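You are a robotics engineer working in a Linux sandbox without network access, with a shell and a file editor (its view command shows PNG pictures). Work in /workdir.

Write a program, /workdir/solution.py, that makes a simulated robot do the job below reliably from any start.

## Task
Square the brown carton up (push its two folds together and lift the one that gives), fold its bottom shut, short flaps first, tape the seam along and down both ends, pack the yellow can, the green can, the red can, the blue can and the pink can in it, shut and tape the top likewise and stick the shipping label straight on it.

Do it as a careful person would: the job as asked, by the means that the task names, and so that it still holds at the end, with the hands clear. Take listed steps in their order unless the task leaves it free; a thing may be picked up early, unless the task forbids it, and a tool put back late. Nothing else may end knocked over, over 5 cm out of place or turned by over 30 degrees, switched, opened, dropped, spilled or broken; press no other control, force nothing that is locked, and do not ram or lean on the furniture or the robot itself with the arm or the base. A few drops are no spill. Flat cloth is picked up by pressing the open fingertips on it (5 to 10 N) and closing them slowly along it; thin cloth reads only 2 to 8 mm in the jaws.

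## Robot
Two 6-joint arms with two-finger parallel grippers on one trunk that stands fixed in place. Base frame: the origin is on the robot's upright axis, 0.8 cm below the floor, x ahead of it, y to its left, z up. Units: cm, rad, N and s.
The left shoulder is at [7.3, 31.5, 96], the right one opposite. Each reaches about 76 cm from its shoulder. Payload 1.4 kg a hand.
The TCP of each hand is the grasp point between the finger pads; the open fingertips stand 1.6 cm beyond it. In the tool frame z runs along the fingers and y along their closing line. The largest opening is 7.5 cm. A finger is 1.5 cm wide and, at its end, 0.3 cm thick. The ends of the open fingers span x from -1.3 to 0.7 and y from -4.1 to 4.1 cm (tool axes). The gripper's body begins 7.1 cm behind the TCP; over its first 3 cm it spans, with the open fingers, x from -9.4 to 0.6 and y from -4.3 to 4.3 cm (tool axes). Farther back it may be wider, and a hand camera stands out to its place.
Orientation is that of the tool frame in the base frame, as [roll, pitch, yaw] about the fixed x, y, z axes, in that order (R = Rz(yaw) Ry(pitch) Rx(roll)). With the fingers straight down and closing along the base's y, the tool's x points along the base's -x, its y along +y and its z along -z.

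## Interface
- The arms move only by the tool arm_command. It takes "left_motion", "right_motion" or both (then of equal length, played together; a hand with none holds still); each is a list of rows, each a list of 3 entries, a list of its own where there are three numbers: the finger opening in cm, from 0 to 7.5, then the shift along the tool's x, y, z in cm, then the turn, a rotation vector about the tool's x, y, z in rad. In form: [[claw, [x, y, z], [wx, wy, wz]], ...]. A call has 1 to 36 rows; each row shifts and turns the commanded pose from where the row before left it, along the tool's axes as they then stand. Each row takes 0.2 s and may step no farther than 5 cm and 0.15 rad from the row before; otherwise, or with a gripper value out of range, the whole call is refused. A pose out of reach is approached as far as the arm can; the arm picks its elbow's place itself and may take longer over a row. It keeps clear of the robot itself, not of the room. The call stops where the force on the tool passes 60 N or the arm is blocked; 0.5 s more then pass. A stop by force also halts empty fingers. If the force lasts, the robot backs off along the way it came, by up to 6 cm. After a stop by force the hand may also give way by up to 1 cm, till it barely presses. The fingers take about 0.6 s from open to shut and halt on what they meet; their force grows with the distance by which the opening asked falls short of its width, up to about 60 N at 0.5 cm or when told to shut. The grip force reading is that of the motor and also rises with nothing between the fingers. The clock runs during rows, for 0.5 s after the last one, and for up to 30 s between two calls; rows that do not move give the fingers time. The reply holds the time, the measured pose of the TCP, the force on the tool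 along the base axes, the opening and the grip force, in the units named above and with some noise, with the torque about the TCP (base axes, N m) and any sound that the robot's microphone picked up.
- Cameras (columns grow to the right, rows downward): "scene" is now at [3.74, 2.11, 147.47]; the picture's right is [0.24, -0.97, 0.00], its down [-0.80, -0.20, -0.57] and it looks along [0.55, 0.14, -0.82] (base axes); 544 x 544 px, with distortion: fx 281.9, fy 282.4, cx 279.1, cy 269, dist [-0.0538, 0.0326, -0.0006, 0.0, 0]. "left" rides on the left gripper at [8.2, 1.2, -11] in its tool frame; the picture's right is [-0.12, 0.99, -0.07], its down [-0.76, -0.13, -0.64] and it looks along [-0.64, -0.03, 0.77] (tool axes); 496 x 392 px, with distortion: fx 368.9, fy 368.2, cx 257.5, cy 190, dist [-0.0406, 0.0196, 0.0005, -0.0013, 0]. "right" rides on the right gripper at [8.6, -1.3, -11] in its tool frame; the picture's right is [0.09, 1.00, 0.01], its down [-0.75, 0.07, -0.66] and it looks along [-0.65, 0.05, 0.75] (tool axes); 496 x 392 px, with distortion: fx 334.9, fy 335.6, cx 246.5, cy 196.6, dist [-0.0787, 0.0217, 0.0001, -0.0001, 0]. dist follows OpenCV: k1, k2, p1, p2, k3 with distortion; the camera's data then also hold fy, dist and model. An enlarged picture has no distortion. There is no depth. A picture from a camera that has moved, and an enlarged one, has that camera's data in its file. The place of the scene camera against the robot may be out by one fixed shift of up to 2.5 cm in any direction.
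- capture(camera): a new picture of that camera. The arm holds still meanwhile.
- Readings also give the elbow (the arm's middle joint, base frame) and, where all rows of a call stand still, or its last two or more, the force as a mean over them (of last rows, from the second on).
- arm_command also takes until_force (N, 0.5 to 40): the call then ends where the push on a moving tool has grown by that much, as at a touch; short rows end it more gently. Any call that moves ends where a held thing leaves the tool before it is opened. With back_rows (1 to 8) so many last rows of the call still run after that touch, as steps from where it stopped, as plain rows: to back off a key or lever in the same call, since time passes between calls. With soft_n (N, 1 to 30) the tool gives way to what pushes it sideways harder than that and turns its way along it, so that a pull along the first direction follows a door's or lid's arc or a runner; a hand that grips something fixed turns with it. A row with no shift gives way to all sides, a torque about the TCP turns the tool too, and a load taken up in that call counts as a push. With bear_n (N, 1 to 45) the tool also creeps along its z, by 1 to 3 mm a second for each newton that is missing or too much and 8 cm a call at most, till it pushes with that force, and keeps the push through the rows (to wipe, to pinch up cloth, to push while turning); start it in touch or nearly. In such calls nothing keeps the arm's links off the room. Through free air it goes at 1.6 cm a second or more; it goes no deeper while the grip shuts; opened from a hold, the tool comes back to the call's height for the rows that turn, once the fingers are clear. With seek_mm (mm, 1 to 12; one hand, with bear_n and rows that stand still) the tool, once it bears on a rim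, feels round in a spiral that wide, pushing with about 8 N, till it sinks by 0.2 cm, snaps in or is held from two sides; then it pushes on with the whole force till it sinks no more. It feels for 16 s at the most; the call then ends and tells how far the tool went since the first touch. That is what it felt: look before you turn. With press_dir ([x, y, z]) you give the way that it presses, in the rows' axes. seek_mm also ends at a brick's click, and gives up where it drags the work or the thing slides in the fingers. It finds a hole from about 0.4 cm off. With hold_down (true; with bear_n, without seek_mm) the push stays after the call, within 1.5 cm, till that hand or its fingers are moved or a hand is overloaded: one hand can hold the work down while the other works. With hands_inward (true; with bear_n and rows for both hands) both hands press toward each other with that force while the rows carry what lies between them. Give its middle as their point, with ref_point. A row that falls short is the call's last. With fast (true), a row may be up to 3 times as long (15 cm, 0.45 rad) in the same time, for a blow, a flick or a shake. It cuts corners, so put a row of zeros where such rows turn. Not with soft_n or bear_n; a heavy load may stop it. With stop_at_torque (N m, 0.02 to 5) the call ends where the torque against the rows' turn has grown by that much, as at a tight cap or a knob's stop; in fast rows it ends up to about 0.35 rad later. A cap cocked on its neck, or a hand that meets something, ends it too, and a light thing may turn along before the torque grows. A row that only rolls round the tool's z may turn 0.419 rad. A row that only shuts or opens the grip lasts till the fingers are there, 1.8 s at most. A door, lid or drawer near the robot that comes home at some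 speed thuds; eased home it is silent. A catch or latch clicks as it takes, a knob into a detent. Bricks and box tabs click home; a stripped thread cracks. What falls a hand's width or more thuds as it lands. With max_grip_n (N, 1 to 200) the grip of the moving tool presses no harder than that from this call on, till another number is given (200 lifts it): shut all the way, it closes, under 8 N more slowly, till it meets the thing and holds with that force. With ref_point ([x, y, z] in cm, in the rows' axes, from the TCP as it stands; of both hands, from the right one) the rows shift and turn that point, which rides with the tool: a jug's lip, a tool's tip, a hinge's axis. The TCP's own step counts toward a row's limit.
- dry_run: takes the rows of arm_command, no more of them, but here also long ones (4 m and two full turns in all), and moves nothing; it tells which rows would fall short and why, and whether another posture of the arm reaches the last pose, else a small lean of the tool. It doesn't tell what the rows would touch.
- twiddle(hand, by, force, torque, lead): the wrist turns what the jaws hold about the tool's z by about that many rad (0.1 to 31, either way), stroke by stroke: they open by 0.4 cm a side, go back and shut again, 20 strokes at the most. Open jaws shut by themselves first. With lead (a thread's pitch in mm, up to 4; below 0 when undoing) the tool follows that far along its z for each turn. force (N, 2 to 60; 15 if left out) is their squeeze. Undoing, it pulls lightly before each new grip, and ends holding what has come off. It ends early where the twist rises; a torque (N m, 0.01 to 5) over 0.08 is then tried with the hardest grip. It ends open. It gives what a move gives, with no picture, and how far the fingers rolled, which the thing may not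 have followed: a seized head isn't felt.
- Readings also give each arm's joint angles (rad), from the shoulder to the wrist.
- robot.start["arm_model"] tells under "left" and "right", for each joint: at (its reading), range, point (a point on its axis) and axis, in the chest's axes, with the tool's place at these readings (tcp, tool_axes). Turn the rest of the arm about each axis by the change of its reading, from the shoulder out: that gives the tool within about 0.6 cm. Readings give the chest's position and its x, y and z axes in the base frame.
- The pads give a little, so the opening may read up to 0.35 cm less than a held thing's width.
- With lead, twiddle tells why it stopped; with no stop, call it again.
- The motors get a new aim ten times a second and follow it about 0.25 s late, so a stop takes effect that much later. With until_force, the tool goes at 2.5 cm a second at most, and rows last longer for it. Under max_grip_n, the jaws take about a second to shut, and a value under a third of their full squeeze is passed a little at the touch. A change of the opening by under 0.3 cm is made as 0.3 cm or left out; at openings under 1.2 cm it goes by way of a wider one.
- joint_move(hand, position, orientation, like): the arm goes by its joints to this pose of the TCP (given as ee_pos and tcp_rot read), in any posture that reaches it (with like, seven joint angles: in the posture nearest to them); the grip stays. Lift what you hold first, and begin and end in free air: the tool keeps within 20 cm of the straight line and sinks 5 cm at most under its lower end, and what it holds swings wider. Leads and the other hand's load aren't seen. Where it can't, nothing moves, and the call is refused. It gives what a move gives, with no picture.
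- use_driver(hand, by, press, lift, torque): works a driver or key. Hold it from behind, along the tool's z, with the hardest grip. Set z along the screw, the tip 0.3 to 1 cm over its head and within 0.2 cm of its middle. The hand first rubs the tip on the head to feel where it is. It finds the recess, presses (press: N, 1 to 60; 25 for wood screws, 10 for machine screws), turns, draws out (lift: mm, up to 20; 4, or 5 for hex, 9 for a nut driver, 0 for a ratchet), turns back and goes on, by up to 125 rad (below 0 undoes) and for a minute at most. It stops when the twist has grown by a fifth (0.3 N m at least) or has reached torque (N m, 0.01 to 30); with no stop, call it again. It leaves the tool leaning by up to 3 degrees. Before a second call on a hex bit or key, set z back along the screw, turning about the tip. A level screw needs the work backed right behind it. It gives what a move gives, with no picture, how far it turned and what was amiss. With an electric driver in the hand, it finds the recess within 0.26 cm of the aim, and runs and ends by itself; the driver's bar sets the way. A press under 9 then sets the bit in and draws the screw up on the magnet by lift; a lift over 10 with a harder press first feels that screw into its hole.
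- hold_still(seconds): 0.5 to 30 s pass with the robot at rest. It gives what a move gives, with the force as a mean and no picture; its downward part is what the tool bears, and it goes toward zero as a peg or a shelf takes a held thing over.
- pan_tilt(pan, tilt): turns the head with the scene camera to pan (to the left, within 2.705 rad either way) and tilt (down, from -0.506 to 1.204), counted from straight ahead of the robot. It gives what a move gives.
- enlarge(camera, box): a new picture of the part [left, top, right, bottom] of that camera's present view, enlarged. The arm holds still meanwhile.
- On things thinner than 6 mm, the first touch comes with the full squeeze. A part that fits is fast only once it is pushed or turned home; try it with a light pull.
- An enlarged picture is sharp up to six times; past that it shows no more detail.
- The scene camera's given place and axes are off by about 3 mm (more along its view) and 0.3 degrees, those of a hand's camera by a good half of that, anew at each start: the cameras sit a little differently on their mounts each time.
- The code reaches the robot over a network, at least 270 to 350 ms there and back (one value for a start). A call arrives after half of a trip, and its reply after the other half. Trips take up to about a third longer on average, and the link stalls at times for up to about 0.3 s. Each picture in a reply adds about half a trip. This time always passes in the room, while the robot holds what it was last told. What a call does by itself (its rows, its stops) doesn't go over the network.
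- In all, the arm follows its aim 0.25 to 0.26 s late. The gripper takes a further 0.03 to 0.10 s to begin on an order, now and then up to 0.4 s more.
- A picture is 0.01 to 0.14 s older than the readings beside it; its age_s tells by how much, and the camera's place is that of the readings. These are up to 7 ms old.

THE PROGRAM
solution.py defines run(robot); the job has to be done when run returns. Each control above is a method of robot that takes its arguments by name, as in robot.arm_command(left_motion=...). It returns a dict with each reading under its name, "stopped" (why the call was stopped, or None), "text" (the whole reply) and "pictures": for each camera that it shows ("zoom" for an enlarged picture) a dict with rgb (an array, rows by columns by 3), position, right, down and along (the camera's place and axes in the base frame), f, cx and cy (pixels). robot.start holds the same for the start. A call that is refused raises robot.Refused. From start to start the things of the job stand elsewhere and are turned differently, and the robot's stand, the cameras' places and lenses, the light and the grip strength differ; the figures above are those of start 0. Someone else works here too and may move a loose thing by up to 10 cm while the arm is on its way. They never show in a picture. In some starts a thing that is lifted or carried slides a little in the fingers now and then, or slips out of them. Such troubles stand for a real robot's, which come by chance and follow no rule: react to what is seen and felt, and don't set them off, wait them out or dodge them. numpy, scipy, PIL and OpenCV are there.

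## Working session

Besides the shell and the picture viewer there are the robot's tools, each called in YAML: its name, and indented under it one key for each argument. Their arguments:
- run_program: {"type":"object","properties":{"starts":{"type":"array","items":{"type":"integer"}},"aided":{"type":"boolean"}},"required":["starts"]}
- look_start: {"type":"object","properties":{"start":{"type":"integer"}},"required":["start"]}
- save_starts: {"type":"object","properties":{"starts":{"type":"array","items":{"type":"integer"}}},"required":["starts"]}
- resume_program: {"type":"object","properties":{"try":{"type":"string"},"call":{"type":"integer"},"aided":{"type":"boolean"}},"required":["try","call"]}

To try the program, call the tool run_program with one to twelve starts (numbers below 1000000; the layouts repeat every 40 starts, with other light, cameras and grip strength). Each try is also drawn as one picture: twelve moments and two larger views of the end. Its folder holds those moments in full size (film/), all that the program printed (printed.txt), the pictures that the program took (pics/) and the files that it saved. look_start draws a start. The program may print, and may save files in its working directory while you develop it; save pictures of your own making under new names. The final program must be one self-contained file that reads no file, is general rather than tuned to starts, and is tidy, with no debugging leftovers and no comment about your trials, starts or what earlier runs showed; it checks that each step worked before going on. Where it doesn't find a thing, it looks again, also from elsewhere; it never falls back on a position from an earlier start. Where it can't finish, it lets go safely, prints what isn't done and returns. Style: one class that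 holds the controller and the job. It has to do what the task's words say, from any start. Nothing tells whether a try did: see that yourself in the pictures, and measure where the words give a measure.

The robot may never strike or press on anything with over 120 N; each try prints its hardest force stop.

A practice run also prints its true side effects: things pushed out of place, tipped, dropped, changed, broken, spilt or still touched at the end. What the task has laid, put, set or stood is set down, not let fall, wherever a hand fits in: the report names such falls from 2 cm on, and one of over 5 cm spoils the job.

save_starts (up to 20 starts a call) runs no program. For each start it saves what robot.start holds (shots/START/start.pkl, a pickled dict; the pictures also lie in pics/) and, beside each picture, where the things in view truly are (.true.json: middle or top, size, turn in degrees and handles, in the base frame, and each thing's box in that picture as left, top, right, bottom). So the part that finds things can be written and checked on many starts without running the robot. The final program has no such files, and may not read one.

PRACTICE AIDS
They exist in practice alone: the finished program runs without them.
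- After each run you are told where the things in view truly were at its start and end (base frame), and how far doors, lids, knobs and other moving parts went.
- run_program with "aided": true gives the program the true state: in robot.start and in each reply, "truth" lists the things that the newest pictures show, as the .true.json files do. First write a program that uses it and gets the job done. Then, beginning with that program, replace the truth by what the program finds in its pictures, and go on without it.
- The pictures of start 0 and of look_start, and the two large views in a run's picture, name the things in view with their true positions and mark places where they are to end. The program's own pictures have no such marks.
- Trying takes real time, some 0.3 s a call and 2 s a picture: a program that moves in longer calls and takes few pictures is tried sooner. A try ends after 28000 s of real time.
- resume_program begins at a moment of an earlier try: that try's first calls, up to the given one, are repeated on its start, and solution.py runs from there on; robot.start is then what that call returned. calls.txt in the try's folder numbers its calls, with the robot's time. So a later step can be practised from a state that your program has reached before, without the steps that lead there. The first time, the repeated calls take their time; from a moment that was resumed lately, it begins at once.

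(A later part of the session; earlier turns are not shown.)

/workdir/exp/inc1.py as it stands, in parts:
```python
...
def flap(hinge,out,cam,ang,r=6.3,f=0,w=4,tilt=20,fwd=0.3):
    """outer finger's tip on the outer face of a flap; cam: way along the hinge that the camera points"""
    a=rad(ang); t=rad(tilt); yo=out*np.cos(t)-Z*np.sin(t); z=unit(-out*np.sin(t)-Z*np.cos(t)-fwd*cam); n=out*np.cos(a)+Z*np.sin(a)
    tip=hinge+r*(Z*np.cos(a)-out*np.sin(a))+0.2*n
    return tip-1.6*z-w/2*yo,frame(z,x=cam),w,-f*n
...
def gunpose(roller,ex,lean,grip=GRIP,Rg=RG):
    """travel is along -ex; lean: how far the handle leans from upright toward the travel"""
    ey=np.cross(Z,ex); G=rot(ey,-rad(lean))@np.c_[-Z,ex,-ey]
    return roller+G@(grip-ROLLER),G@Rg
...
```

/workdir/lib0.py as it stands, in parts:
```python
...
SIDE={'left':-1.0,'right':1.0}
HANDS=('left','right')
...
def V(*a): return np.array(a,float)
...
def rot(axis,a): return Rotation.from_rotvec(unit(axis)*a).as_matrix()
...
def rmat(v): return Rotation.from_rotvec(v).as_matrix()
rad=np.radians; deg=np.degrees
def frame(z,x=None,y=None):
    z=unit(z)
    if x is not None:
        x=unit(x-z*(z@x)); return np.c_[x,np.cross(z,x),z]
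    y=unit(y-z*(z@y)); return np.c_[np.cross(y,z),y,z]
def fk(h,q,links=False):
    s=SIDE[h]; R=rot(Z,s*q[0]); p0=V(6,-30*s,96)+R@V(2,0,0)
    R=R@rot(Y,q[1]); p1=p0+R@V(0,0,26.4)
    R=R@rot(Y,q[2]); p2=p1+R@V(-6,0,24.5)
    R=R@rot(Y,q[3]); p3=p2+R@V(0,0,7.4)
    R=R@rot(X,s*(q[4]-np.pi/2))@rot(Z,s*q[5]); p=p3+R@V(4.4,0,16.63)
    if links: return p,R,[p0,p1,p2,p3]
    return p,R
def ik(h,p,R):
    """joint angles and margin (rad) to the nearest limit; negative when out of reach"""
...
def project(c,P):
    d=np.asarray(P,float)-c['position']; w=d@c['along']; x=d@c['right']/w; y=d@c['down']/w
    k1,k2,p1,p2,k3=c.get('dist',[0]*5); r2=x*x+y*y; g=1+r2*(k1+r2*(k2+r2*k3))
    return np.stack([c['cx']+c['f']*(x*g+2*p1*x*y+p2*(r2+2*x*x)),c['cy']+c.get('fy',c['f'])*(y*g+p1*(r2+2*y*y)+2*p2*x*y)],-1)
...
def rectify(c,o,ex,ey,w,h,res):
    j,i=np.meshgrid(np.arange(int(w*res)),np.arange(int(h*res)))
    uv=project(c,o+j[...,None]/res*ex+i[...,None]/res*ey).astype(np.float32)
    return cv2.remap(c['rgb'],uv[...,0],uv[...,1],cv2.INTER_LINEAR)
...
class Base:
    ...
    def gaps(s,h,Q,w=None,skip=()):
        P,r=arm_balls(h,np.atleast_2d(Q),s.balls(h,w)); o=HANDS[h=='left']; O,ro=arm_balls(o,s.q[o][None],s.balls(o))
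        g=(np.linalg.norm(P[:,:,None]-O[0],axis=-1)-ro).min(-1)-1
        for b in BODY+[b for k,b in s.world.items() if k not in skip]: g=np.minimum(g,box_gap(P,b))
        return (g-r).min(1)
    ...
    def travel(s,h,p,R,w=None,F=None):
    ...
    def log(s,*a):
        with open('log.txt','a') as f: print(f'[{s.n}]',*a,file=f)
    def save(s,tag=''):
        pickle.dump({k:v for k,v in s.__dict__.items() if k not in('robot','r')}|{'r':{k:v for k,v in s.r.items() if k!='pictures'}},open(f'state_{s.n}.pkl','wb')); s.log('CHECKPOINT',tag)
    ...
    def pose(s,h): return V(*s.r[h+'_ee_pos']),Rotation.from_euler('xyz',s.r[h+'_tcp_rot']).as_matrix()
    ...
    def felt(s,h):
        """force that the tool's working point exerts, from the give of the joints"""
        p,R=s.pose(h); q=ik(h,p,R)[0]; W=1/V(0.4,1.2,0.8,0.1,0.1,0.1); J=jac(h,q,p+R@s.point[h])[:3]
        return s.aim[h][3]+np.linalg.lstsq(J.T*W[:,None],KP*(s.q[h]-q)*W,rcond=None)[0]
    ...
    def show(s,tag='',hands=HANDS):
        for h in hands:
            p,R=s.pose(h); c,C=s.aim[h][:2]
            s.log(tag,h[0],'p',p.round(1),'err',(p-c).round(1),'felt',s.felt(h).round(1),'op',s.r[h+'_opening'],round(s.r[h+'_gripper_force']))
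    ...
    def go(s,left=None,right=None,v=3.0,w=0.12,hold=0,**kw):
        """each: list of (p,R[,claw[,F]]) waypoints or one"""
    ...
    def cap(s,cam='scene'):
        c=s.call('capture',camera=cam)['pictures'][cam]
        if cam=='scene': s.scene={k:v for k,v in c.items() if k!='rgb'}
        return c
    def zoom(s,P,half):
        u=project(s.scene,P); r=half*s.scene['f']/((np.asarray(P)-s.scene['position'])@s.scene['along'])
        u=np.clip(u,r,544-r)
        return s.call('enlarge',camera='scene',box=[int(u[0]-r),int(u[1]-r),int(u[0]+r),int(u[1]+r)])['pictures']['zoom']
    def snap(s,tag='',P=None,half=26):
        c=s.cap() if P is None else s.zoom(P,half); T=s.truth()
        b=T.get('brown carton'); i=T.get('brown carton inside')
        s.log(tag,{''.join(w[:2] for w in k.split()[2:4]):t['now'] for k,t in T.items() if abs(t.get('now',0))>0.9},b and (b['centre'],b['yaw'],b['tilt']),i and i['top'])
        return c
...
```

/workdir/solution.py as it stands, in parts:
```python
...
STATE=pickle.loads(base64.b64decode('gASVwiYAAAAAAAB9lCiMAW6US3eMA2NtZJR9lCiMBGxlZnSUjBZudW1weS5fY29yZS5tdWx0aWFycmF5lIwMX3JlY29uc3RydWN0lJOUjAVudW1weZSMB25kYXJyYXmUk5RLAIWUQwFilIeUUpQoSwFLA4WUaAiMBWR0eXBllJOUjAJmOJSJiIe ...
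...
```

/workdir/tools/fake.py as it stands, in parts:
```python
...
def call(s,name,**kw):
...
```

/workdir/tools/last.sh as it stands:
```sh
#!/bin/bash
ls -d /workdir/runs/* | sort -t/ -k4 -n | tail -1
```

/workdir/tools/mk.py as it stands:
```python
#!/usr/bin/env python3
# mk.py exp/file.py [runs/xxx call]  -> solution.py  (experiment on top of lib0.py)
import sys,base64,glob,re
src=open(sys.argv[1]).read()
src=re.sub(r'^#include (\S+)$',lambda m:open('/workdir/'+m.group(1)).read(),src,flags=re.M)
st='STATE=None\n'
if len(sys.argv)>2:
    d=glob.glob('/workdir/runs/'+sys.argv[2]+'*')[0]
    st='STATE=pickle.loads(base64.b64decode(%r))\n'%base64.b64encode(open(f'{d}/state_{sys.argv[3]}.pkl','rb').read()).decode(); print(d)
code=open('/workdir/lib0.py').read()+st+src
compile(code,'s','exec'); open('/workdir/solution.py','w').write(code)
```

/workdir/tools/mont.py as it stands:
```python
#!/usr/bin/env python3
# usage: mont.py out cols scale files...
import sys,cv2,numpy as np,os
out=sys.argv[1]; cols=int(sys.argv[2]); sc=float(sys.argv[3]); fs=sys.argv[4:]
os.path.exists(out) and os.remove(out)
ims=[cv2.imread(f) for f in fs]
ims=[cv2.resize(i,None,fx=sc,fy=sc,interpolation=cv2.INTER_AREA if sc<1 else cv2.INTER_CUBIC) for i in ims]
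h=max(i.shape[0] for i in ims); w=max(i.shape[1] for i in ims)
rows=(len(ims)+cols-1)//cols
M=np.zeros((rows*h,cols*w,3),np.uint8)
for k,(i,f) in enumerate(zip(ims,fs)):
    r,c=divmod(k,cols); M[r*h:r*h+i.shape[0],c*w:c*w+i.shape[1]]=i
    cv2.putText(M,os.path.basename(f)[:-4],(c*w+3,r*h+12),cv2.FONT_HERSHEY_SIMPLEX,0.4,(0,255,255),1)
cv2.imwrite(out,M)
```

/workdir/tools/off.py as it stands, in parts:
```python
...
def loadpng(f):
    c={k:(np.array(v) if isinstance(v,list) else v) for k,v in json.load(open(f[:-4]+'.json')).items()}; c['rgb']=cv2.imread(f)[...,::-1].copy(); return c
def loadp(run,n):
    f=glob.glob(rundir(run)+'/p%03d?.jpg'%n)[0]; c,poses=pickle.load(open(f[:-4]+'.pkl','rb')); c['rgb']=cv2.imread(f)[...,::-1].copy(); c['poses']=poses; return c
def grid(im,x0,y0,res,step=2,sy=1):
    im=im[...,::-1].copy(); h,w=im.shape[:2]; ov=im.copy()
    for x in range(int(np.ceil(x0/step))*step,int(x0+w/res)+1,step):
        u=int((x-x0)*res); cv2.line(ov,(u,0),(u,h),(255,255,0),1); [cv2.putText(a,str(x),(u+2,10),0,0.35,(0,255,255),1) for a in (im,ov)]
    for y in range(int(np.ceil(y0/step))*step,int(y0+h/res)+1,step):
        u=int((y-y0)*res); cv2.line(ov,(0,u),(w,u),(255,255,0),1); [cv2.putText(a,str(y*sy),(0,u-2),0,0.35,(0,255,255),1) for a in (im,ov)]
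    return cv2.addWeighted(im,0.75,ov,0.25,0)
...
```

```bash
cd /workdir; d=$(tools/last.sh); cut -c1-230 $d/log.txt; tools/mont.py /tmp/m.jpg 4 0.65 $d/p*.jpg
```

```text
[126] CHECKPOINT 
[127] press l p [34.5  2.8 94.1] err [0.  0.2 0.2] felt [  4.4  -2.6 -24.6] op 5.62 0
[127] press r p [ 52.5  -5.  106.9] err [ 0.4 -0.4  0.6] felt [-4.5  2.8 -1.3] op 2.17 53
[128] TEXT heard: rip, rip
[128] up l p [34.5  2.7 94.1] err [0.  0.2 0.2] felt [  4.4  -2.6 -24.6] op 5.64 0
[128] up r p [ 50.7  -3.8 113. ] err [ 0.5 -0.1  0.7] felt [-5.1  2.2  0.7] op 2.17 53
[129] up {'lebo': 92.7, 'babo': 84.0, 'frbo': 90.4, 'lewa': 87.4, 'bawa': 92.6, 'ribo': 92.6, 'riwa': 87.4} ([37.0, -7.1, 86.6], -27.0, 90) [40.5, -0.3, 91.5]
[130] over l p [34.1  2.7 93.9] err [-0.3  0.2  0. ] felt [  1.2  -0.6 -23.8] op 5.65 0
[130] over r p [ 50.3  -4.3 114.1] err [ 1.  -1.  -0.1] felt [-2.4  1.6 -4. ] op 2.17 54
[131] edge {'lebo': 92.8, 'babo': 84.3, 'frbo': 90.4, 'lewa': 87.5, 'bawa': 92.5, 'ribo': 92.6, 'riwa': 87.5} ([37.0, -7.2, 86.6], -27.0, 90) [40.5, -0.3, 91.5]
[133] hold2 l p [40.7  7.4 93.8] err [-1.   0.6  0.1] felt [  1.7  -2.  -21.8] op 0.0 41
[133] hold2 r p [ 47.9  -3.6 111.7] err [-0.2 -0.9 -2.4] felt [-0.2  2.6 -4. ] op 2.17 53
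[134] hold2 {'babo': 90.4, 'ribo': 92.6, 'bawa': 92.6, 'frbo': 53.3, 'lebo': 92.7, 'riwa': 87.4, 'lewa': 87.4} ([30.6, 1.5, 86.6], -52.0, 90) None
[134] CHECKPOINT 
[135] TEXT heard: snap
[136] top l p [38.3  8.3 93.8] err [-3.4  1.4  0.1] felt [  6.1  -3.9 -22.1] op 0.0 40
[136] top r p [ 24.2   8.2 110.1] err [ 1.8 -1.8 -0.9] felt [-3.8  2.5 -5.4] op 2.19 53
[137] end {'babo': 90.5, 'ribo': 97.4, 'bawa': 92.6, 'lebo': 92.7, 'frbo': 27.2, 'riwa': 87.4, 'lewa': 87.4} ([26.5, 5.5, 86.6], -68.0, 90) [33.7, 8.3, 91.5]
[137] CHECKPOINT 
[138] down l p [38.2  8.4 93.8] err [-3.5  1.6  0. ] felt [  1.6  -2.4 -22.9] op 0.0 41
[138] down r p [ 21.4  10.6 108.2] err [ 2.  -0.8  6.2] felt [  3.9   0.8 -13.6] op 2.17 53
[139] down {'babo': 90.6, 'ribo': 99.1, 'bawa': 92.6, 'lebo': 92.7, 'frbo': 34.4, 'riwa': 87.4, 'lewa': 87.4, 'bato': 3.1} ([26.6, 5.9, 86.6], -70.0, 90) [33.8, 8.6, 91.5]
[140] CHECKPOINT 
[141] cut r p [ 21.9  10.8 110.8] err [ 1.5 -0.   7.8] felt [  2.4   3.3 -12.2] op 2.17 53
[142] cut r p [ 23.7  10.4 112.8] err [0.9 0.7 9.3] felt [  4.4   4.7 -12.2] op 2.17 53
[143] cut r p [ 26.1   9.7 113.6] err [ 0.3  1.4 10.1] felt [  4.4   4.9 -11.8] op 2.17 53
[144] cut r p [ 28.5   8.7 113.6] err [-0.6  2.  10.8] felt [ 2.3  2.1 -9.6] op 2.17 53
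[148] off {'babo': 53.5, 'ribo': 98.3, 'frbo': 27.5, 'lebo': 97.6, 'bawa': 92.6, 'riwa': 87.4, 'lewa': 87.4, 'bato': 1.5} ([28.9, 3.8, 86.6], -69.0, 90) [36.0, 6.5, 91.5]
[149] CHECKPOINT 
```

View /tmp/m.jpg

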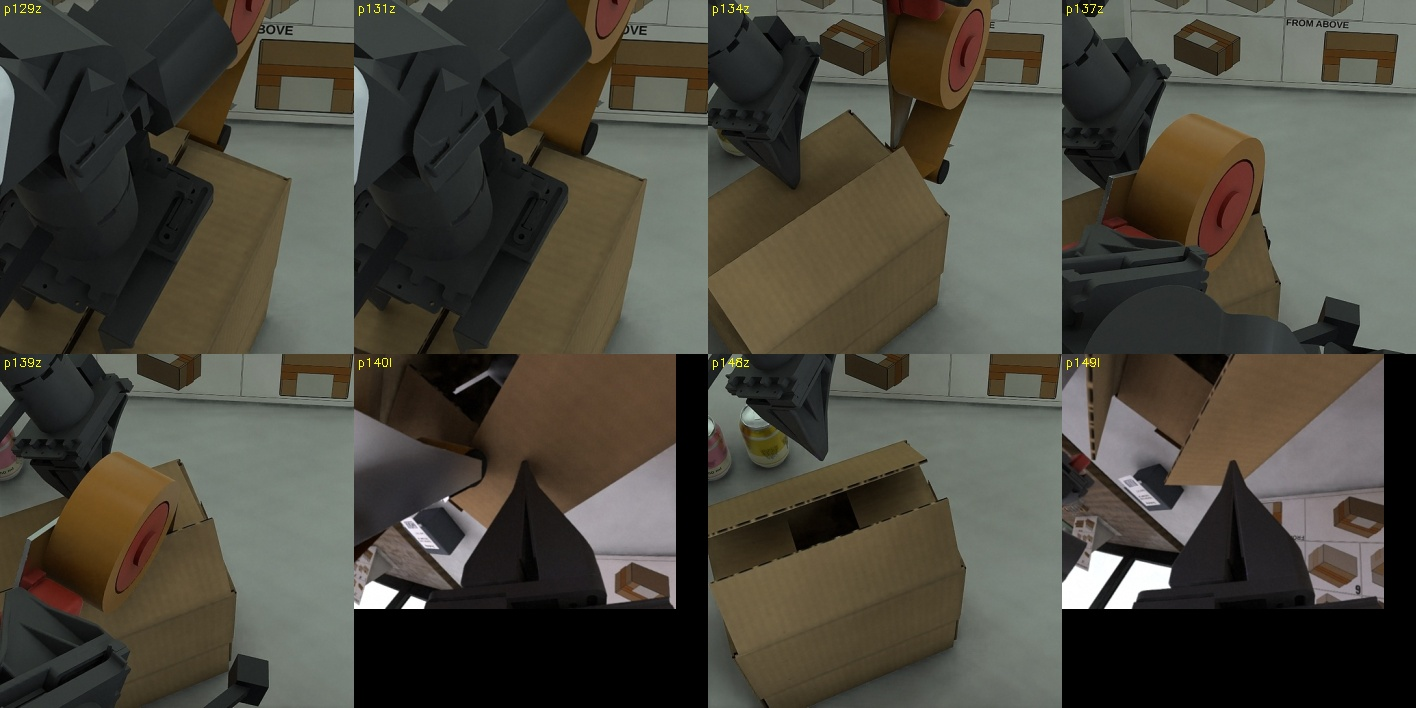

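```bash
cd /workdir
cat > exp/e39.py <<'E'
#include exp/inc1.py
def run(robot):
    s=Base(robot,STATE); z0=s.z0; c,ex=s.c,s.ex; M=c; ey=np.cross(Z,ex); R=('right',)
    g=V(33.6,-42,76.3); grip=GRIP; Rg=RG
    H=lambda z,w,f=0:flap(c-6.5*ex+w/2*ey+z*Z,ey,-ex,90,0,f,w,0,0.3)
    s.go(left=[H(0,3,24)],hold=3)
    G=lambda x,z,l,fx=0,fz=0:gunpose(c+x*ex+z*Z+0.6*ey,ex,l)+(0,fx*ex+fz*Z)
    def pull(W,**kw):
        L=s.aim['left']; r=s.go(right=[G(*w) for w in W],left=[L[:3]+(V(0,0,L[3][2])-ex*(w[3] if len(w)>3 else 0),) for w in W],**kw)
        p,Q=s.pose('right'); d=p+Q@s.point['right']-c; f=s.felt('right')
        s.log('aim',np.round(W[-1],1),'at',V(d@ex,d@ey,d[2]),'felt',V(f@ex,f@ey,f[2]).round(1))
        return d@ex,d[2],r['text']
    xw,z,_=pull([(11.5,-6,8,-5)],v=0.5,hold=2)
    xw,z,_=pull([(xw,-5,8,-5,1),(xw,-1,14,-4.5,1)],v=0.4); s.snap('up',M+8*ex,10)
    for zc in np.arange(-0.5,4,0.4):
        x,z,_=pull([(xw,zc,14,-4.5,1)],v=0.2)
        if x<xw-1: break
    s.snap('edge',M+8*ex,10)
    x,zt,_=pull([(x,z,14,-1,-5)],v=0.5); x,zt,_=pull([(xw-5,zt,5,-1,-6)],v=0.5); s.snap('on',M+8*ex,10); s.save()
    L=s.aim['left']; H2=lambda z,f=0:flap(c-2*ex+6.3*ey+z*Z,ey,-ex,90,0,f,0,28,0.2)
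    s.go(left=[L[:3],(L[0]+3*Z-ex,None),(H2(3)[0]-4*ex+ey,H2(3)[1]),H2(3),H2(0),H2(0,20)],v=1.5); s.show('hold2'); s.snap('hold2',M,16); s.xw,s.zt=xw,zt; s.save()
    x,zt,_=pull([(0,zt,20,-1,-6)],v=0.6); x,zt,_=pull([(-8,zt,42,-1,-6)],v=0.6); s.snap('end',M,16); s.zt=zt; s.save()
    for xc in np.arange(-9,-16,-0.5):
        x,z,_=pull([(xc,zt,45,-1,-6)],v=0.25)
        if z<zt-0.8: break
    s.snap('edge2',M-5*ex,14)
    x,z,_=pull([(x,zt-2,47,0,-1.5),(x,zt-2.3,47,4,-1.5)],v=0.4)
    x,z,_=pull([(x,zt-7.7,47,4.5,-1.5)],v=0.4); s.snap('down',M-5*ex,16); s.cap('left'); s.save()
    for w in ((x-1,z-.5,40),(x-1.5,z-1.5,30),(x-1.7,z-2.5,20),(x-1.7,z-3.5,10)):
        if 'snap' in pull([w],v=0.7)[2]: break
    pull([(-16,-7.5,30),(-16,4,30)],v=1); s.travel('right',g+rot(Z,rad(-100))@grip+15*Z,rot(Z,rad(-100))@Rg); s.go(left=[H2(0),H2(6)]); s.snap('off',M-5*ex,16); s.cap('left'); s.save()
E
tools/mk.py exp/e39.py 061 126
```

```text
/workdir/runs/061_start18
```

resume_program:
  try: "061_start18"
  call: 126
  aided: true

```text
start 18: the program ran to its end; ended at 296 s after 36 calls; force stops 0; side effects: order gun is still touched; picture: runs/062_start18/film.png
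truly, at the start (base frame, cm): brown carton middle [42.5, 0.7, 73.6], turned -96.0 degrees; yellow can middle [58.5, 15.8, 77.7], turned 12.0 degrees; brown carton inside top [37.6, 1.2, 81.3], turned -96.0 degrees; green can middle [29.7, 30.5, 77.7], turned 168.0 degrees; red can middle [50.8, 28.5, 77.7], turned -164.0 degrees; blue can middle [43.2, 36.8, 77.7], turned 90.0 degrees; pink can middle [58.2, 24.2, 77.7], turned -165.0 degrees; shipping label middle [49.8, -45.8, 80.9], turned -96.0 degrees; red tape gun middle [33.6, -42.0, 76.3], turned -100.0 degrees; label feeder middle [52.3, -46.0, 77.2], turned -96.0 degrees; brown carton right bottom flap middle [31.7, -16.3, 73.9], turned to -0.0 degrees (shut 90.0, open 0.0); brown carton right wall middle [40.7, -17.2, 73.9], turned to 2.0 degrees (shut 90.0, open 0.0); brown carton back bottom flap middle [31.6, -13.2, 74.5], turned to 0.0 degrees (shut 90.0, open 0.0); brown carton back wall middle [41.0, -14.2, 74.5], turned to 178.0 degrees (shut 90.0, open 0.0); brown carton right top flap middle [49.6, -18.1, 73.9], turned to -0.0 degrees (shut 90.0, open 0.0); brown carton back top flap middle [50.3, -15.2, 74.5], turned to 0.0 degrees (shut 90.0, open 0.0)
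truly, at the end (base frame, cm): brown carton middle [37.1, -7.6, 86.6], turned -26.0 degrees; yellow can middle [60.0, 16.8, 77.7], turned 11.0 degrees; brown carton inside top [40.5, -0.7, 91.5], turned -26.0 degrees; green can middle [29.7, 30.5, 77.7], turned 168.0 degrees; red can middle [50.8, 28.5, 77.7], turned -164.0 degrees; blue can middle [43.2, 36.8, 77.7], turned 90.0 degrees; pink can middle [58.2, 24.2, 77.7], turned -165.0 degrees; shipping label middle [49.8, -45.8, 80.9], turned -96.0 degrees; brown carton back bottom flap middle [42.7, 2.5, 92.2], turned to 89.4 degrees (shut 90.0, open 0.0); red tape gun middle [33.3, -42.0, 91.4], turned -102.0 degrees; brown carton left bottom flap middle [34.5, 2.1, 91.6], turned to 92.7 degrees (shut 90.0, open 0.0); brown carton back wall middle [44.4, 6.0, 86.6], turned to 92.5 degrees (shut 90.0, open 0.0); brown carton front bottom flap middle [38.8, -4.1, 92.1], turned to 90.3 degrees (shut 90.0, open 0.0); brown carton right bottom flap middle [47.0, -3.7, 91.6], turned to 92.6 degrees (shut 90.0, open 0.0); brown carton left wall middle [31.2, 3.9, 86.6], turned to 87.5 degrees (shut 90.0, open 0.0); brown carton right wall middle [50.4, -5.5, 86.6], turned to 87.5 degrees (shut 90.0, open 0.0)
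truly, parts that move: brown carton right bottom flap turns from 90 (shut) to 0 (open) degrees: -0 at the start, -0 to 92.7 on the way, 92.6 at the end; brown carton right wall turns from 90 (shut) to 0 (open) degrees: 2 at the start, 2 to 87.5 on the way, 87.5 at the end; brown carton back bottom flap turns from 90 (shut) to 0 (open) degrees: 0 at the start, 0 to 89.4 on the way, 89.4 at the end; brown carton back wall turns from 90 (shut) to 0 (open) degrees: 178 at the start, 92.5 to 178 on the way, 92.5 at the end; brown carton right top flap turns from 90 (shut) to 0 (open) degrees: -0 at the start, -0 to -0 on the way, -0 at the end; brown carton back top flap turns from 90 (shut) to 0 (open) degrees: 0 at the start, -3.5 to 1.1 on the way, -1.2 at the end; brown carton front bottom flap turns from 90 (shut) to 0 (open) degrees: 52.7 at the start, 52.7 to 90.4 on the way, 90.3 at the end; brown carton left bottom flap turns from 90 (shut) to 0 (open) degrees: 92.7 at the start, 92.7 to 92.7 on the way, 92.7 at the end
```

```bash
cd /workdir; d=$(tools/last.sh); cut -c1-200 $d/log.txt; tools/mont.py /tmp/m.jpg 4 0.65 $d/p*.jpg
```

```text
[128] aim [11.5 -6.   8.  -5. ] at [12.48  0.74 -5.47] felt [-5.2  1.  -1.9]
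[129] TEXT heard: rip, rip
[129] aim [12.5 -1.  14.  -4.5  1. ] at [12.7   1.21 -0.03] felt [-4.2  0.2 -0.5]
[130] up {'lebo': 92.7, 'frbo': 90.4, 'lewa': 87.4, 'babo': 88.6, 'bawa': 92.6, 'ribo': 92.6, 'riwa': 87.4} ([37.4, -6.4, 86.6], -27.0, 90) [40.9, 0.5, 91.5]
[131] aim [12.7 -0.5 14.  -4.5  1. ] at [12.73  0.92  0.25] felt [-4.6 -0.4  0.8]
[132] aim [12.7 -0.1 14.  -4.5  1. ] at [12.69  0.91  0.91] felt [-4.2  0.5 -0.1]
[133] aim [12.7  0.3 14.  -4.5  1. ] at [12.34  1.2   1.5 ] felt [-3.8  0.3 -0.7]
[134] TEXT heard: rip
[134] aim [12.7  0.7 14.  -4.5  1. ] at [12.2   1.16  1.92] felt [-3.7  0.5 -1. ]
[135] aim [12.7  1.1 14.  -4.5  1. ] at [10.4   1.64  2.32] felt [-2.5 -0.1 -1.6]
[136] edge {'lebo': 92.7, 'frbo': 90.4, 'lewa': 87.5, 'babo': 88.9, 'bawa': 92.5, 'ribo': 92.6, 'riwa': 87.5} ([37.4, -6.4, 86.6], -27.0, 90) [40.9, 0.5, 91.5]
[137] TEXT heard: rip
[137] aim [10.4  2.3 14.  -1.  -5. ] at [7.83 0.85 2.2 ] felt [ 0.8  0.1 -6.2]
[138] TEXT heard: rip
[138] aim [ 7.7  2.2  5.  -1.  -6. ] at [6.84 0.58 1.99] felt [-0.5 -0.4 -6.1]
[139] on {'lebo': 92.7, 'frbo': 90.4, 'lewa': 87.5, 'babo': 89.0, 'bawa': 92.5, 'ribo': 92.6, 'riwa': 87.5} ([37.3, -6.5, 86.6], -27.0, 90) [40.8, 0.4, 91.5]
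[139] CHECKPOINT 
[140] hold2 l p [41.7  6.8 93.9] err [-0.  -0.   0.2] felt [  0.2  -0.4 -21.2] op 0.0 37
[140] hold2 r p [ 49.2  -3.2 114.6] err [-0.4  0.2 -0.3] felt [-0.3 -0.  -6.4] op 2.17 53
[141] hold2 {'babo': 89.2, 'bawa': 92.5, 'lebo': 92.7, 'frbo': 90.4, 'ribo': 92.6, 'lewa': 87.5, 'riwa': 87.5} ([37.0, -7.0, 86.6], -27.0, 90) [40.5, -0.2, 91.5]
[141] CHECKPOINT 
[142] TEXT heard: rip, rip, rip, rip
[142] aim [ 0.  2. 20. -1. -6.] at [-0.54  1.06  2.48] felt [-0.3  0.5 -7.2]
[143] TEXT heard: rip, rip, rip, rip
[143] aim [-8.   2.5 42.  -1.  -6. ] at [-8.44  0.93  2.51] felt [ 0.   0.7 -7.1]
[144] end {'babo': 89.3, 'bawa': 92.5, 'lebo': 92.7, 'frbo': 90.3, 'ribo': 92.6, 'lewa': 87.5, 'riwa': 87.5} ([37.0, -7.0, 86.6], -27.0, 90) [40.5, -0.2, 91.5]
[144] CHECKPOINT 
[145] TEXT heard: rip
[145] aim [-9.   2.5 45.  -1.  -6. ] at [-9.61  0.83  2.48] felt [ 1.1  1.9 -8. ]
[146] aim [-9.5  2.5 45.  -1.  -6. ] at [-9.9   0.88  2.45] felt [-0.5  0.1 -6.3]
[147] aim [-10.    2.5  45.   -1.   -6. ] at [-10.4    0.85   2.49] felt [ 0.4  1.3 -7.6]
[148] aim [-10.5   2.5  45.   -1.   -6. ] at [-12.73   0.34   0.18] felt [ 2.1  2.2 -5.5]
[149] edge2 {'babo': 89.4, 'bawa': 92.5, 'lebo': 92.7, 'frbo': 90.3, 'ribo': 92.6, 'lewa': 87.5, 'riwa': 87.5} ([37.1, -7.0, 86.6], -27.0, 90) [40.5, -0.2, 91.5]
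[150] aim [-12.7   0.2  47.    4.   -1.5] at [-12.13  -0.27  -0.36] felt [ 3.5  0.6 -0.7]
[151] TEXT heard: rip
[151] aim [-12.1  -5.2  47.    4.5  -1.5] at [-12.07   0.3   -5.53] felt [ 5.1  0.9 -2. ]
[152] down {'babo': 89.4, 'bawa': 92.5, 'lebo': 92.7, 'frbo': 90.3, 'ribo': 92.6, 'lewa': 87.5, 'riwa': 87.5} ([37.1, -7.1, 86.6], -27.0, 90) [40.6, -0.2, 91.5]
[153] CHECKPOINT 
[154] aim [-13.1  -6.   40. ] at [-13.47   1.15  -5.7 ] felt [ 0.3 -0.  -0.3]
[155] aim [-13.6  -7.   30. ] at [-14.48   1.59  -6.33] felt [ 1.5  1.5 -2.8]
[156] aim [-13.8  -8.   20. ] at [-16.17   3.18  -5.62] felt [ 2.1  1.5 -4. ]
[157] aim [-13.8  -9.   10. ] at [-16.92   4.44  -4.65] felt [ 2.5 -0.2 -3.6]
[158] TEXT heard: snap
[158] aim [-16   4  30] at [-16.29   1.06   4.19] felt [ 0.1 -0.5 -0.4]
[161] off {'babo': 89.4, 'lebo': 92.7, 'bawa': 92.5, 'frbo': 90.3, 'ribo': 92.6, 'lewa': 87.5, 'riwa': 87.5, 'bato': -1.2} ([37.1, -7.6, 86.6], -26.0, 90) [40.5, -0.7, 91.5]
[162] CHECKPOINT 
```

View /tmp/m.jpg

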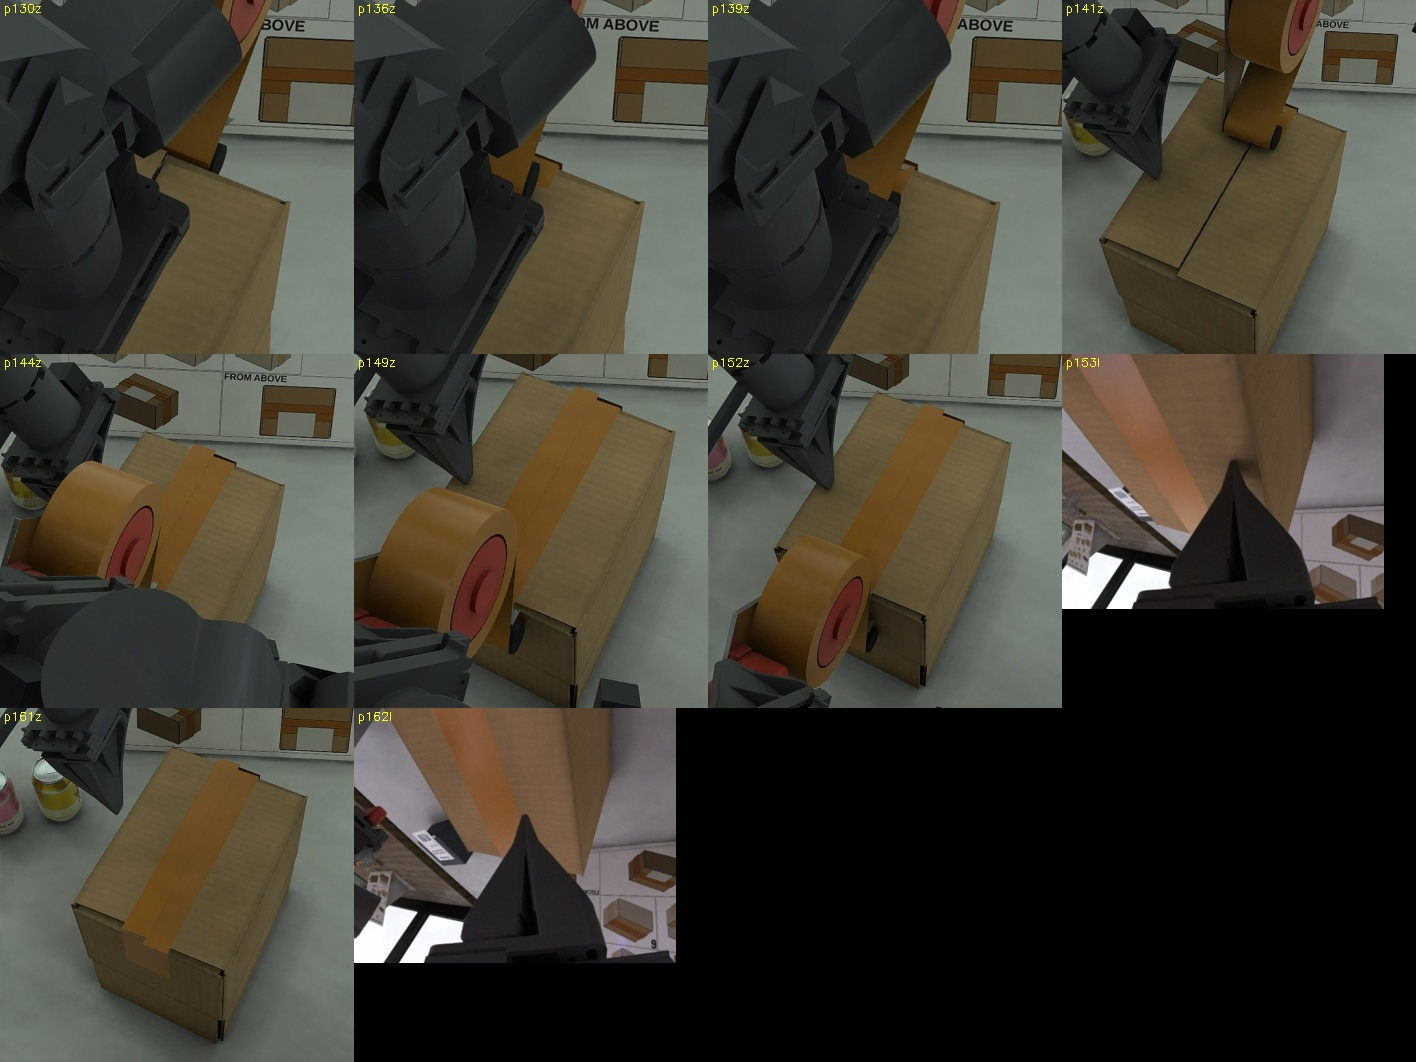

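```bash
cd /workdir; cat tools/off.py
python3 -c "
import sys; sys.path[:0]=['tools','.']
from off import *
from lib0 import *
c=loadp('runs/062_start18/p161z')
c=c[0] if isinstance(c,tuple) else c
ex=rot(Z,rad(-26))@X; ey=np.cross(Z,ex); C=V(40.7,-0.8,92.2)
a=rectify(c,C-10.7*ex+10*ey+3*Z,-ey,-Z,20,24,20)
cv2.imwrite('/tmp/a.png',np.hstack([cv2.resize(c['rgb'],(480,480)),a])[...,::-1])
"
```

```text
import sys,glob,os; sys.path.insert(0,'/workdir')
from lib0 import *
def rundir(n=None):
    return sorted(glob.glob('/workdir/runs/*'),key=lambda d:int(os.path.basename(d).split('_')[0]))[-1] if n is None else glob.glob('/workdir/runs/%03d_*'%int(n))[0]
def loadpng(f):
    c={k:(np.array(v) if isinstance(v,list) else v) for k,v in json.load(open(f[:-4]+'.json')).items()}; c['rgb']=cv2.imread(f)[...,::-1].copy(); return c
def loadp(run,n):
    f=glob.glob(rundir(run)+'/p%03d?.jpg'%n)[0]; c,poses=pickle.load(open(f[:-4]+'.pkl','rb')); c['rgb']=cv2.imread(f)[...,::-1].copy(); c['poses']=poses; return c
def grid(im,x0,y0,res,step=2,sy=1):
    im=im[...,::-1].copy(); h,w=im.shape[:2]; ov=im.copy()
    for x in range(int(np.ceil(x0/step))*step,int(x0+w/res)+1,step):
        u=int((x-x0)*res); cv2.line(ov,(u,0),(u,h),(255,255,0),1); [cv2.putText(a,str(x),(u+2,10),0,0.35,(0,255,255),1) for a in (im,ov)]
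    for y in range(int(np.ceil(y0/step))*step,int(y0+h/res)+1,step):
        u=int((y-y0)*res); cv2.line(ov,(0,u),(w,u),(255,255,0),1); [cv2.putText(a,str(y*sy),(0,u-2),0,0.35,(0,255,255),1) for a in (im,ov)]
    return cv2.addWeighted(im,0.75,ov,0.25,0)
def shot_truth(k):
    T={}
    for f in glob.glob(f'/workdir/shots/{k}/pics/*.true.json'):
        for t in json.load(open(f))['things']: T[t['name']]=t
    return TTraceback (most recent call last):
  File "<string>", line 5, in <module>
    c=loadp('runs/062_start18/p161z')
TypeError: loadp() missing 1 required positional argument: 'n'
```

View /tmp/a.png

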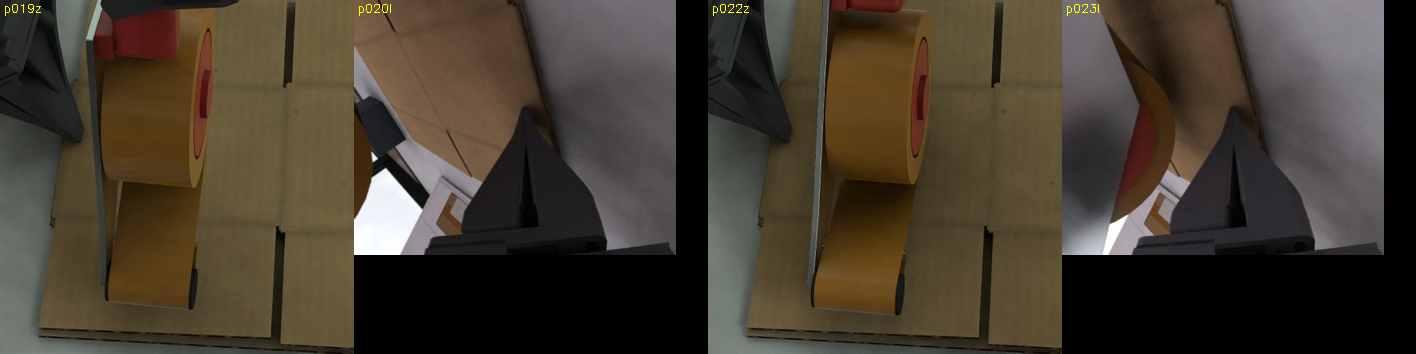

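```bash
cd /workdir; python3 -c "
import sys; sys.path[:0]=['tools','.']
from off import *
c=loadp(62,161)
ex=rot(Z,rad(-26))@X; ey=np.cross(Z,ex); C=V(40.7,-0.8,92.2)
a=rectify(c,C-10.7*ex+10*ey+3*Z,-ey,-Z,20,24,20)
cv2.imwrite('/tmp/a.png',np.hstack([cv2.resize(c['rgb'],(480,480))[...,::-1],grid(a,-10,-3,20)]))
"
```

```text
(no output)
```

View /tmp/a.png

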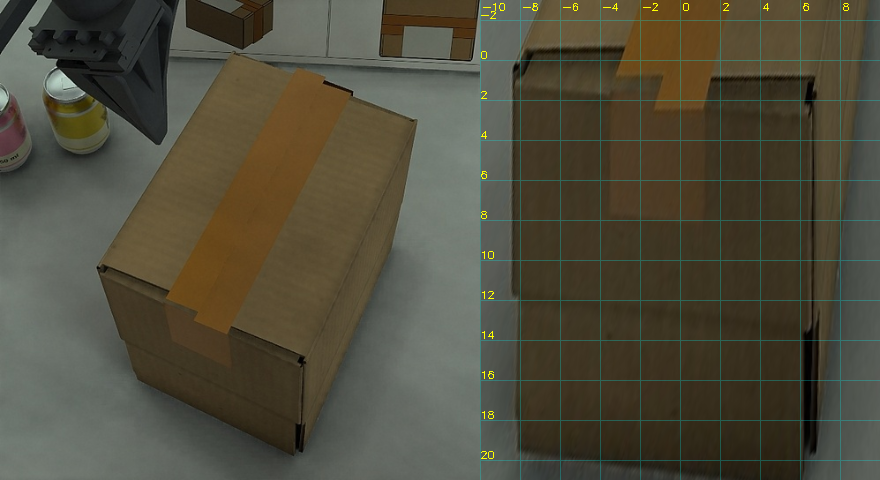

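```bash
cd /workdir; ls shots/3/pics; python3 -c "
import json
d=json.load(open('shots/3/pics/000_scene.true.json'))
print({k:v for k,v in d.items() if k!='things'})
for t in d['things'][:4]: print(t)
print(open('shots/3/pics/000_left.json').read()[:900])
"; ls runs/047*; cat exp/e26.py | head -30
```

```text
000_left.json
000_left.png
000_left.true.json
000_right.json
000_right.png
000_right.true.json
000_scene.json
000_scene.png
000_scene.true.json
{'time_s': 0.0}
{'name': 'brown carton', 'centre': [39.9, 15.5, 74.3], 'size': [21.0, 11.1, 0.4], 'yaw': -94.0, 'tilt': 0, 'foot_top_z': [74.1, 74.5]}
{'name': 'yellow can', 'centre': [30.1, 47.1, 78.6], 'size': [5.1, 5.1, 9.0], 'yaw': 27.0, 'tilt': 0, 'foot_top_z': [74.1, 83.1], 'box': [174, 298, 193, 320]}
{'name': 'brown carton inside', 'top': [34.9, 15.8, 82.0], 'size': [19.8, 13.8], 'yaw': -94.0}
{'name': 'green can', 'centre': [57.2, 35.0, 78.6], 'size': [5.1, 5.1, 9.0], 'yaw': -155.0, 'tilt': 0, 'foot_top_z': [74.1, 83.1], 'box': [238, 259, 251, 279]}
{"position": [8.01, 54.55, 112.3], "right": [0.063, 0.9959, 0.065], "down": [0.757, -0.0902, 0.6472], "along": [0.6504, 0.0083, -0.7595], "f": 380.7, "cx": 244.9, "cy": 193.5, "fy": 380.1, "dist": [-0.0713, 0.0124, 0.0002, 0.0026, 0], "model": "radial", "age_s": 0.02}
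calls.txt
dry.pkl
film
film.png
pics
printed.txt
solution.py
import re
def run(robot):
    s=Base(robot,None); rng=np.random.default_rng(1); out=[]
    home={h:(V(35,-32*SIDE[h],102),frame(V(0.7,0,-0.7),y=Y)) for h in HANDS}
    for h in HANDS: s.jm(h,*home[h])
    def gap(P,w):
        Q=[arm_balls(h,ik(h,*P[h])[0][None],hand_balls(w[h])) for h in HANDS]
        return (np.linalg.norm(Q[0][0][0][:,None]-Q[1][0][0],axis=-1)-Q[0][1][:,None]-Q[1][1]).min()
    while len(out)<700:
        c=V(rng.uniform(28,48),rng.uniform(-12,12),rng.uniform(85,102)); E={}; w={h:float(rng.choice([0,7.5])) for h in HANDS}
        for h in HANDS:
            for k in range(200):
                z=unit(rng.normal(size=3)*0.6+V(0.5,0.3*SIDE[h],-0.7)); R=frame(z,x=rng.normal(size=3)); p=c+rng.normal(size=3)*V(6,6,3)
                if ik(h,p,R)[1]>0.15: break
            E[h]=(p,R)
        if gap(E,w)>0: continue
        d=unit(Y+rng.normal(size=3)*0.4); at=lambda t:{h:(E[h][0]-SIDE[h]*t*d,E[h][1]) for h in HANDS}
        ts=np.arange(25,-0.1,-0.5); g=np.array([gap(at(t),w) for t in ts])
        if g[0]<12: continue
        t0=ts[np.argmax(g<12)]; ts=t0-0.25*np.arange(31)
        if min(ik(h,*at(t)[h])[1] for h in HANDS for t in ts[::5])<0.1: continue
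        rows={}
        for h in HANDS:
            qa,qb=ik(h,*home[h])[0],ik(h,*at(t0)[h])[0]; qm=qb.copy(); qm[0]=qa[0]
            P=[home[h]]+[fk(h,q) for q in np.linspace(qa,qm,4)[1:]]+[fk(h,q) for q in np.linspace(qm,qb,4)[1:3]]+[at(t)[h] for t in ts]
            rows[h+'_motion']=[[w[h],(a[1].T@(b[0]-a[0])).tolist(),rvec(a[1].T@b[1]).tolist()] for a,b in zip(P,P[1:])]
        try: r=robot.dry_run(**rows)
        except robot.Refused as e: s.log(e); continue
        out.append(([at(t) for t in ts],w,r['text']))
    pickle.dump(out,open('dry.pkl','wb'))
```

```bash
cd /workdir; cat > /tmp/c.py <<'E'
import sys; sys.path[:0]=['tools','.']
from off import *
from scipy.optimize import least_squares
def pts(t):
    c=V(*t['centre']); s=V(*t['size'])
    if 'can' in t['name']:
        a=np.arange(24)*np.pi/12; return np.concatenate([c+np.c_[s[0]/2*np.cos(a),s[0]/2*np.sin(a),0*a+z*s[2]/2] for z in (-1,1)])
    g=np.array([(i,j,k) for i in (-1,1) for j in (-1,1) for k in (-1,1)])*s/2
    return c+g@rot(Z,rad(t['yaw'])).T
for k in range(0,40,2):
    out=[]
    for cam in ('scene','left','right'):
        c=loadpng(f'shots/{k}/pics/000_{cam}.png'); T=json.load(open(f'shots/{k}/pics/000_{cam}.true.json'))['things']; H,W=c['rgb'].shape[:2]
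        T=[t for t in T if 'box' in t and ('can' in t['name'] or 'label' in t['name']) and min(t['box'])>1 and t['box'][2]<W-2 and t['box'][3]<H-2]
        if len(T)<2: out.append(cam+' -'); continue
        def res(x):
            d=dict(c)
            if cam=='scene': d['position']=c['position']+x
            else:
                for a in ('right','down','along'): d[a]=rmat(rad(x))@c[a]
            r=[]
            for t in T:
                u=project(d,pts(t)); r+=list(np.r_[u.min(0),u.max(0)]-t['box'])
            return r
        o=least_squares(res,np.zeros(3),loss='soft_l1'); out.append(f'{cam} {len(T)} {o.x.round(1)} {np.median(np.abs(o.fun)):.1f}')
    print(k,' | '.join(out))
E
python3 /tmp/c.py
```

```text
0 scene 5 [-1.5 -1.2  2.5] 0.6 | left 3 [-1.   1.  -1.3] 1.6 | right -
2 scene 6 [-0.8  0.8  1. ] 1.0 | left - | right -
4 scene 5 [-1.  -2.2  2.2] 1.0 | left 2 [ 1.  -1.1  2.7] 3.1 | right 2 [-2.9  0.   4.5] 1.9
6 scene 6 [-1.9  0.2  3.2] 1.3 | left 4 [1.6 1.4 0. ] 3.9 | right -
8 scene 5 [-0.8 -1.   2.7] 1.0 | left 4 [ 1.4  1.9 -2.1] 2.2 | right -
10 scene 5 [-1.7 -0.4  4.5] 1.4 | left 4 [-0.   2.5 -0.1] 2.9 | right -
12 scene 5 [-2.2 -2.1  4.2] 0.9 | left 5 [ 1.9  0.7 -3.3] 2.5 | right 2 [-0.6 -2.1  2.7] 2.6
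14 scene 7 [0.8 0.2 1.1] 1.0 | left 2 [ 6.1 -1.7 -4.9] 2.1 | right 2 [ 1.5 -3.1 -6.1] 1.3
16 scene 5 [-0.  -1.2  2.9] 1.1 | left 4 [-0.3  1.   0.7] 6.0 | right -
18 scene 7 [-0.5 -0.9  1.6] 0.8 | left 3 [ 2.2  0.6 -8.5] 5.3 | right 2 [ 0.8  1.  -2. ] 1.3
20 scene 7 [0.2 0.3 1.1] 1.0 | left 5 [-0.7 -0.7  4.1] 3.2 | right 2 [-8.  -2.7  9.9] 2.1
22 scene 6 [-0.6 -0.2  1.7] 0.9 | left 3 [-1.  -0.5  2.1] 2.2 | right -
24 scene 5 [-0.9 -0.5  2.9] 1.2 | left 3 [ 0.3  1.4 -3.7] 5.2 | right 2 [-4.3 -4.8  7.6] 3.9
26 scene 7 [-1.  -0.2  1.2] 1.0 | left - | right -
28 scene 7 [-1.3 -0.2  1.7] 0.8 | left - | right 2 [ 1.  -1.  -4.1] 0.8
30 scene 6 [0.4 0.3 1.7] 0.9 | left 2 [ 0.9 -1.3 -1.4] 1.9 | right 5 [-5.2  0.3  0.9] 1.9
32 scene 7 [0.2 0.4 1.3] 1.2 | left 2 [ 3.5 -5.4 -9.2] 5.6 | right 2 [-10.4   2.8  10.6] 2.4
34 scene 5 [-0.6  0.1  2.1] 0.9 | left - | right -
36 scene 7 [-0.3 -0.8  1.8] 0.7 | left 3 [-1.4 -0.9  2.7] 1.2 | right 2 [14.3  5.1 -7.1] 1.4
38 scene 5 [-1.4 -0.7  3.1] 1.0 | left 2 [ 6.8 -6.9 -2.7] 10.8 | right -
```

```bash
cd /workdir; cat > exp/e40.py <<'E'
def run(robot):
    s=Base(robot,None); rng=np.random.default_rng(3); s.world={'table':(V(60,0,43),np.eye(3),V(45,90,43))}
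    park={h:fk(h,V(-0.9,0.1,1.6,1.2,1.57,0)) for h in HANDS}
    for h in HANDS: s.travel(h,*park[h],0)
    s.call('pan_tilt',pan=0,tilt=0.95); s.cap()
    for P in ((40,-22),(40,0),(40,22),(68,-25),(68,0),(68,25)): s.zoom(V(*P,74),14)
    for h in HANDS:
        P=[]
        while len(P)<26:
            p=V(rng.uniform(30,52),-SIDE[h]*rng.uniform(-3,25),rng.uniform(90,102)); R=frame(rng.normal(size=3)*0.4+V(0.2,0.2*SIDE[h],-1),x=rng.normal(size=3)-0.7*X)
            q,m=ik(h,p,R)
            if m<0.15 or s.gaps(h,q)[0]<3: continue
            c=p+R@V(8.4,0,-11); a=R@V(-0.645,0,0.76); g=c+a*(74-c[2])/a[2]
            if a[2]<-0.4 and 35<g[0]<85 and abs(g[1])<30: P.append((p,R,q))
        while P:
            i=np.argmin([np.abs(t[2]-s.q[h]).max() for t in P]); p,R,q=P.pop(i)
            s.travel(h,p,R); s.cap(h)
            if len(P)%3==0: s.zoom(p,8)
        s.travel(h,*park[h])
E
tools/mk.py exp/e40.py; python3 -c "import cv2; print(cv2.__version__, hasattr(cv2,'SIFT_create'))"; nproc
```

```text
4.12.0 True
2
```

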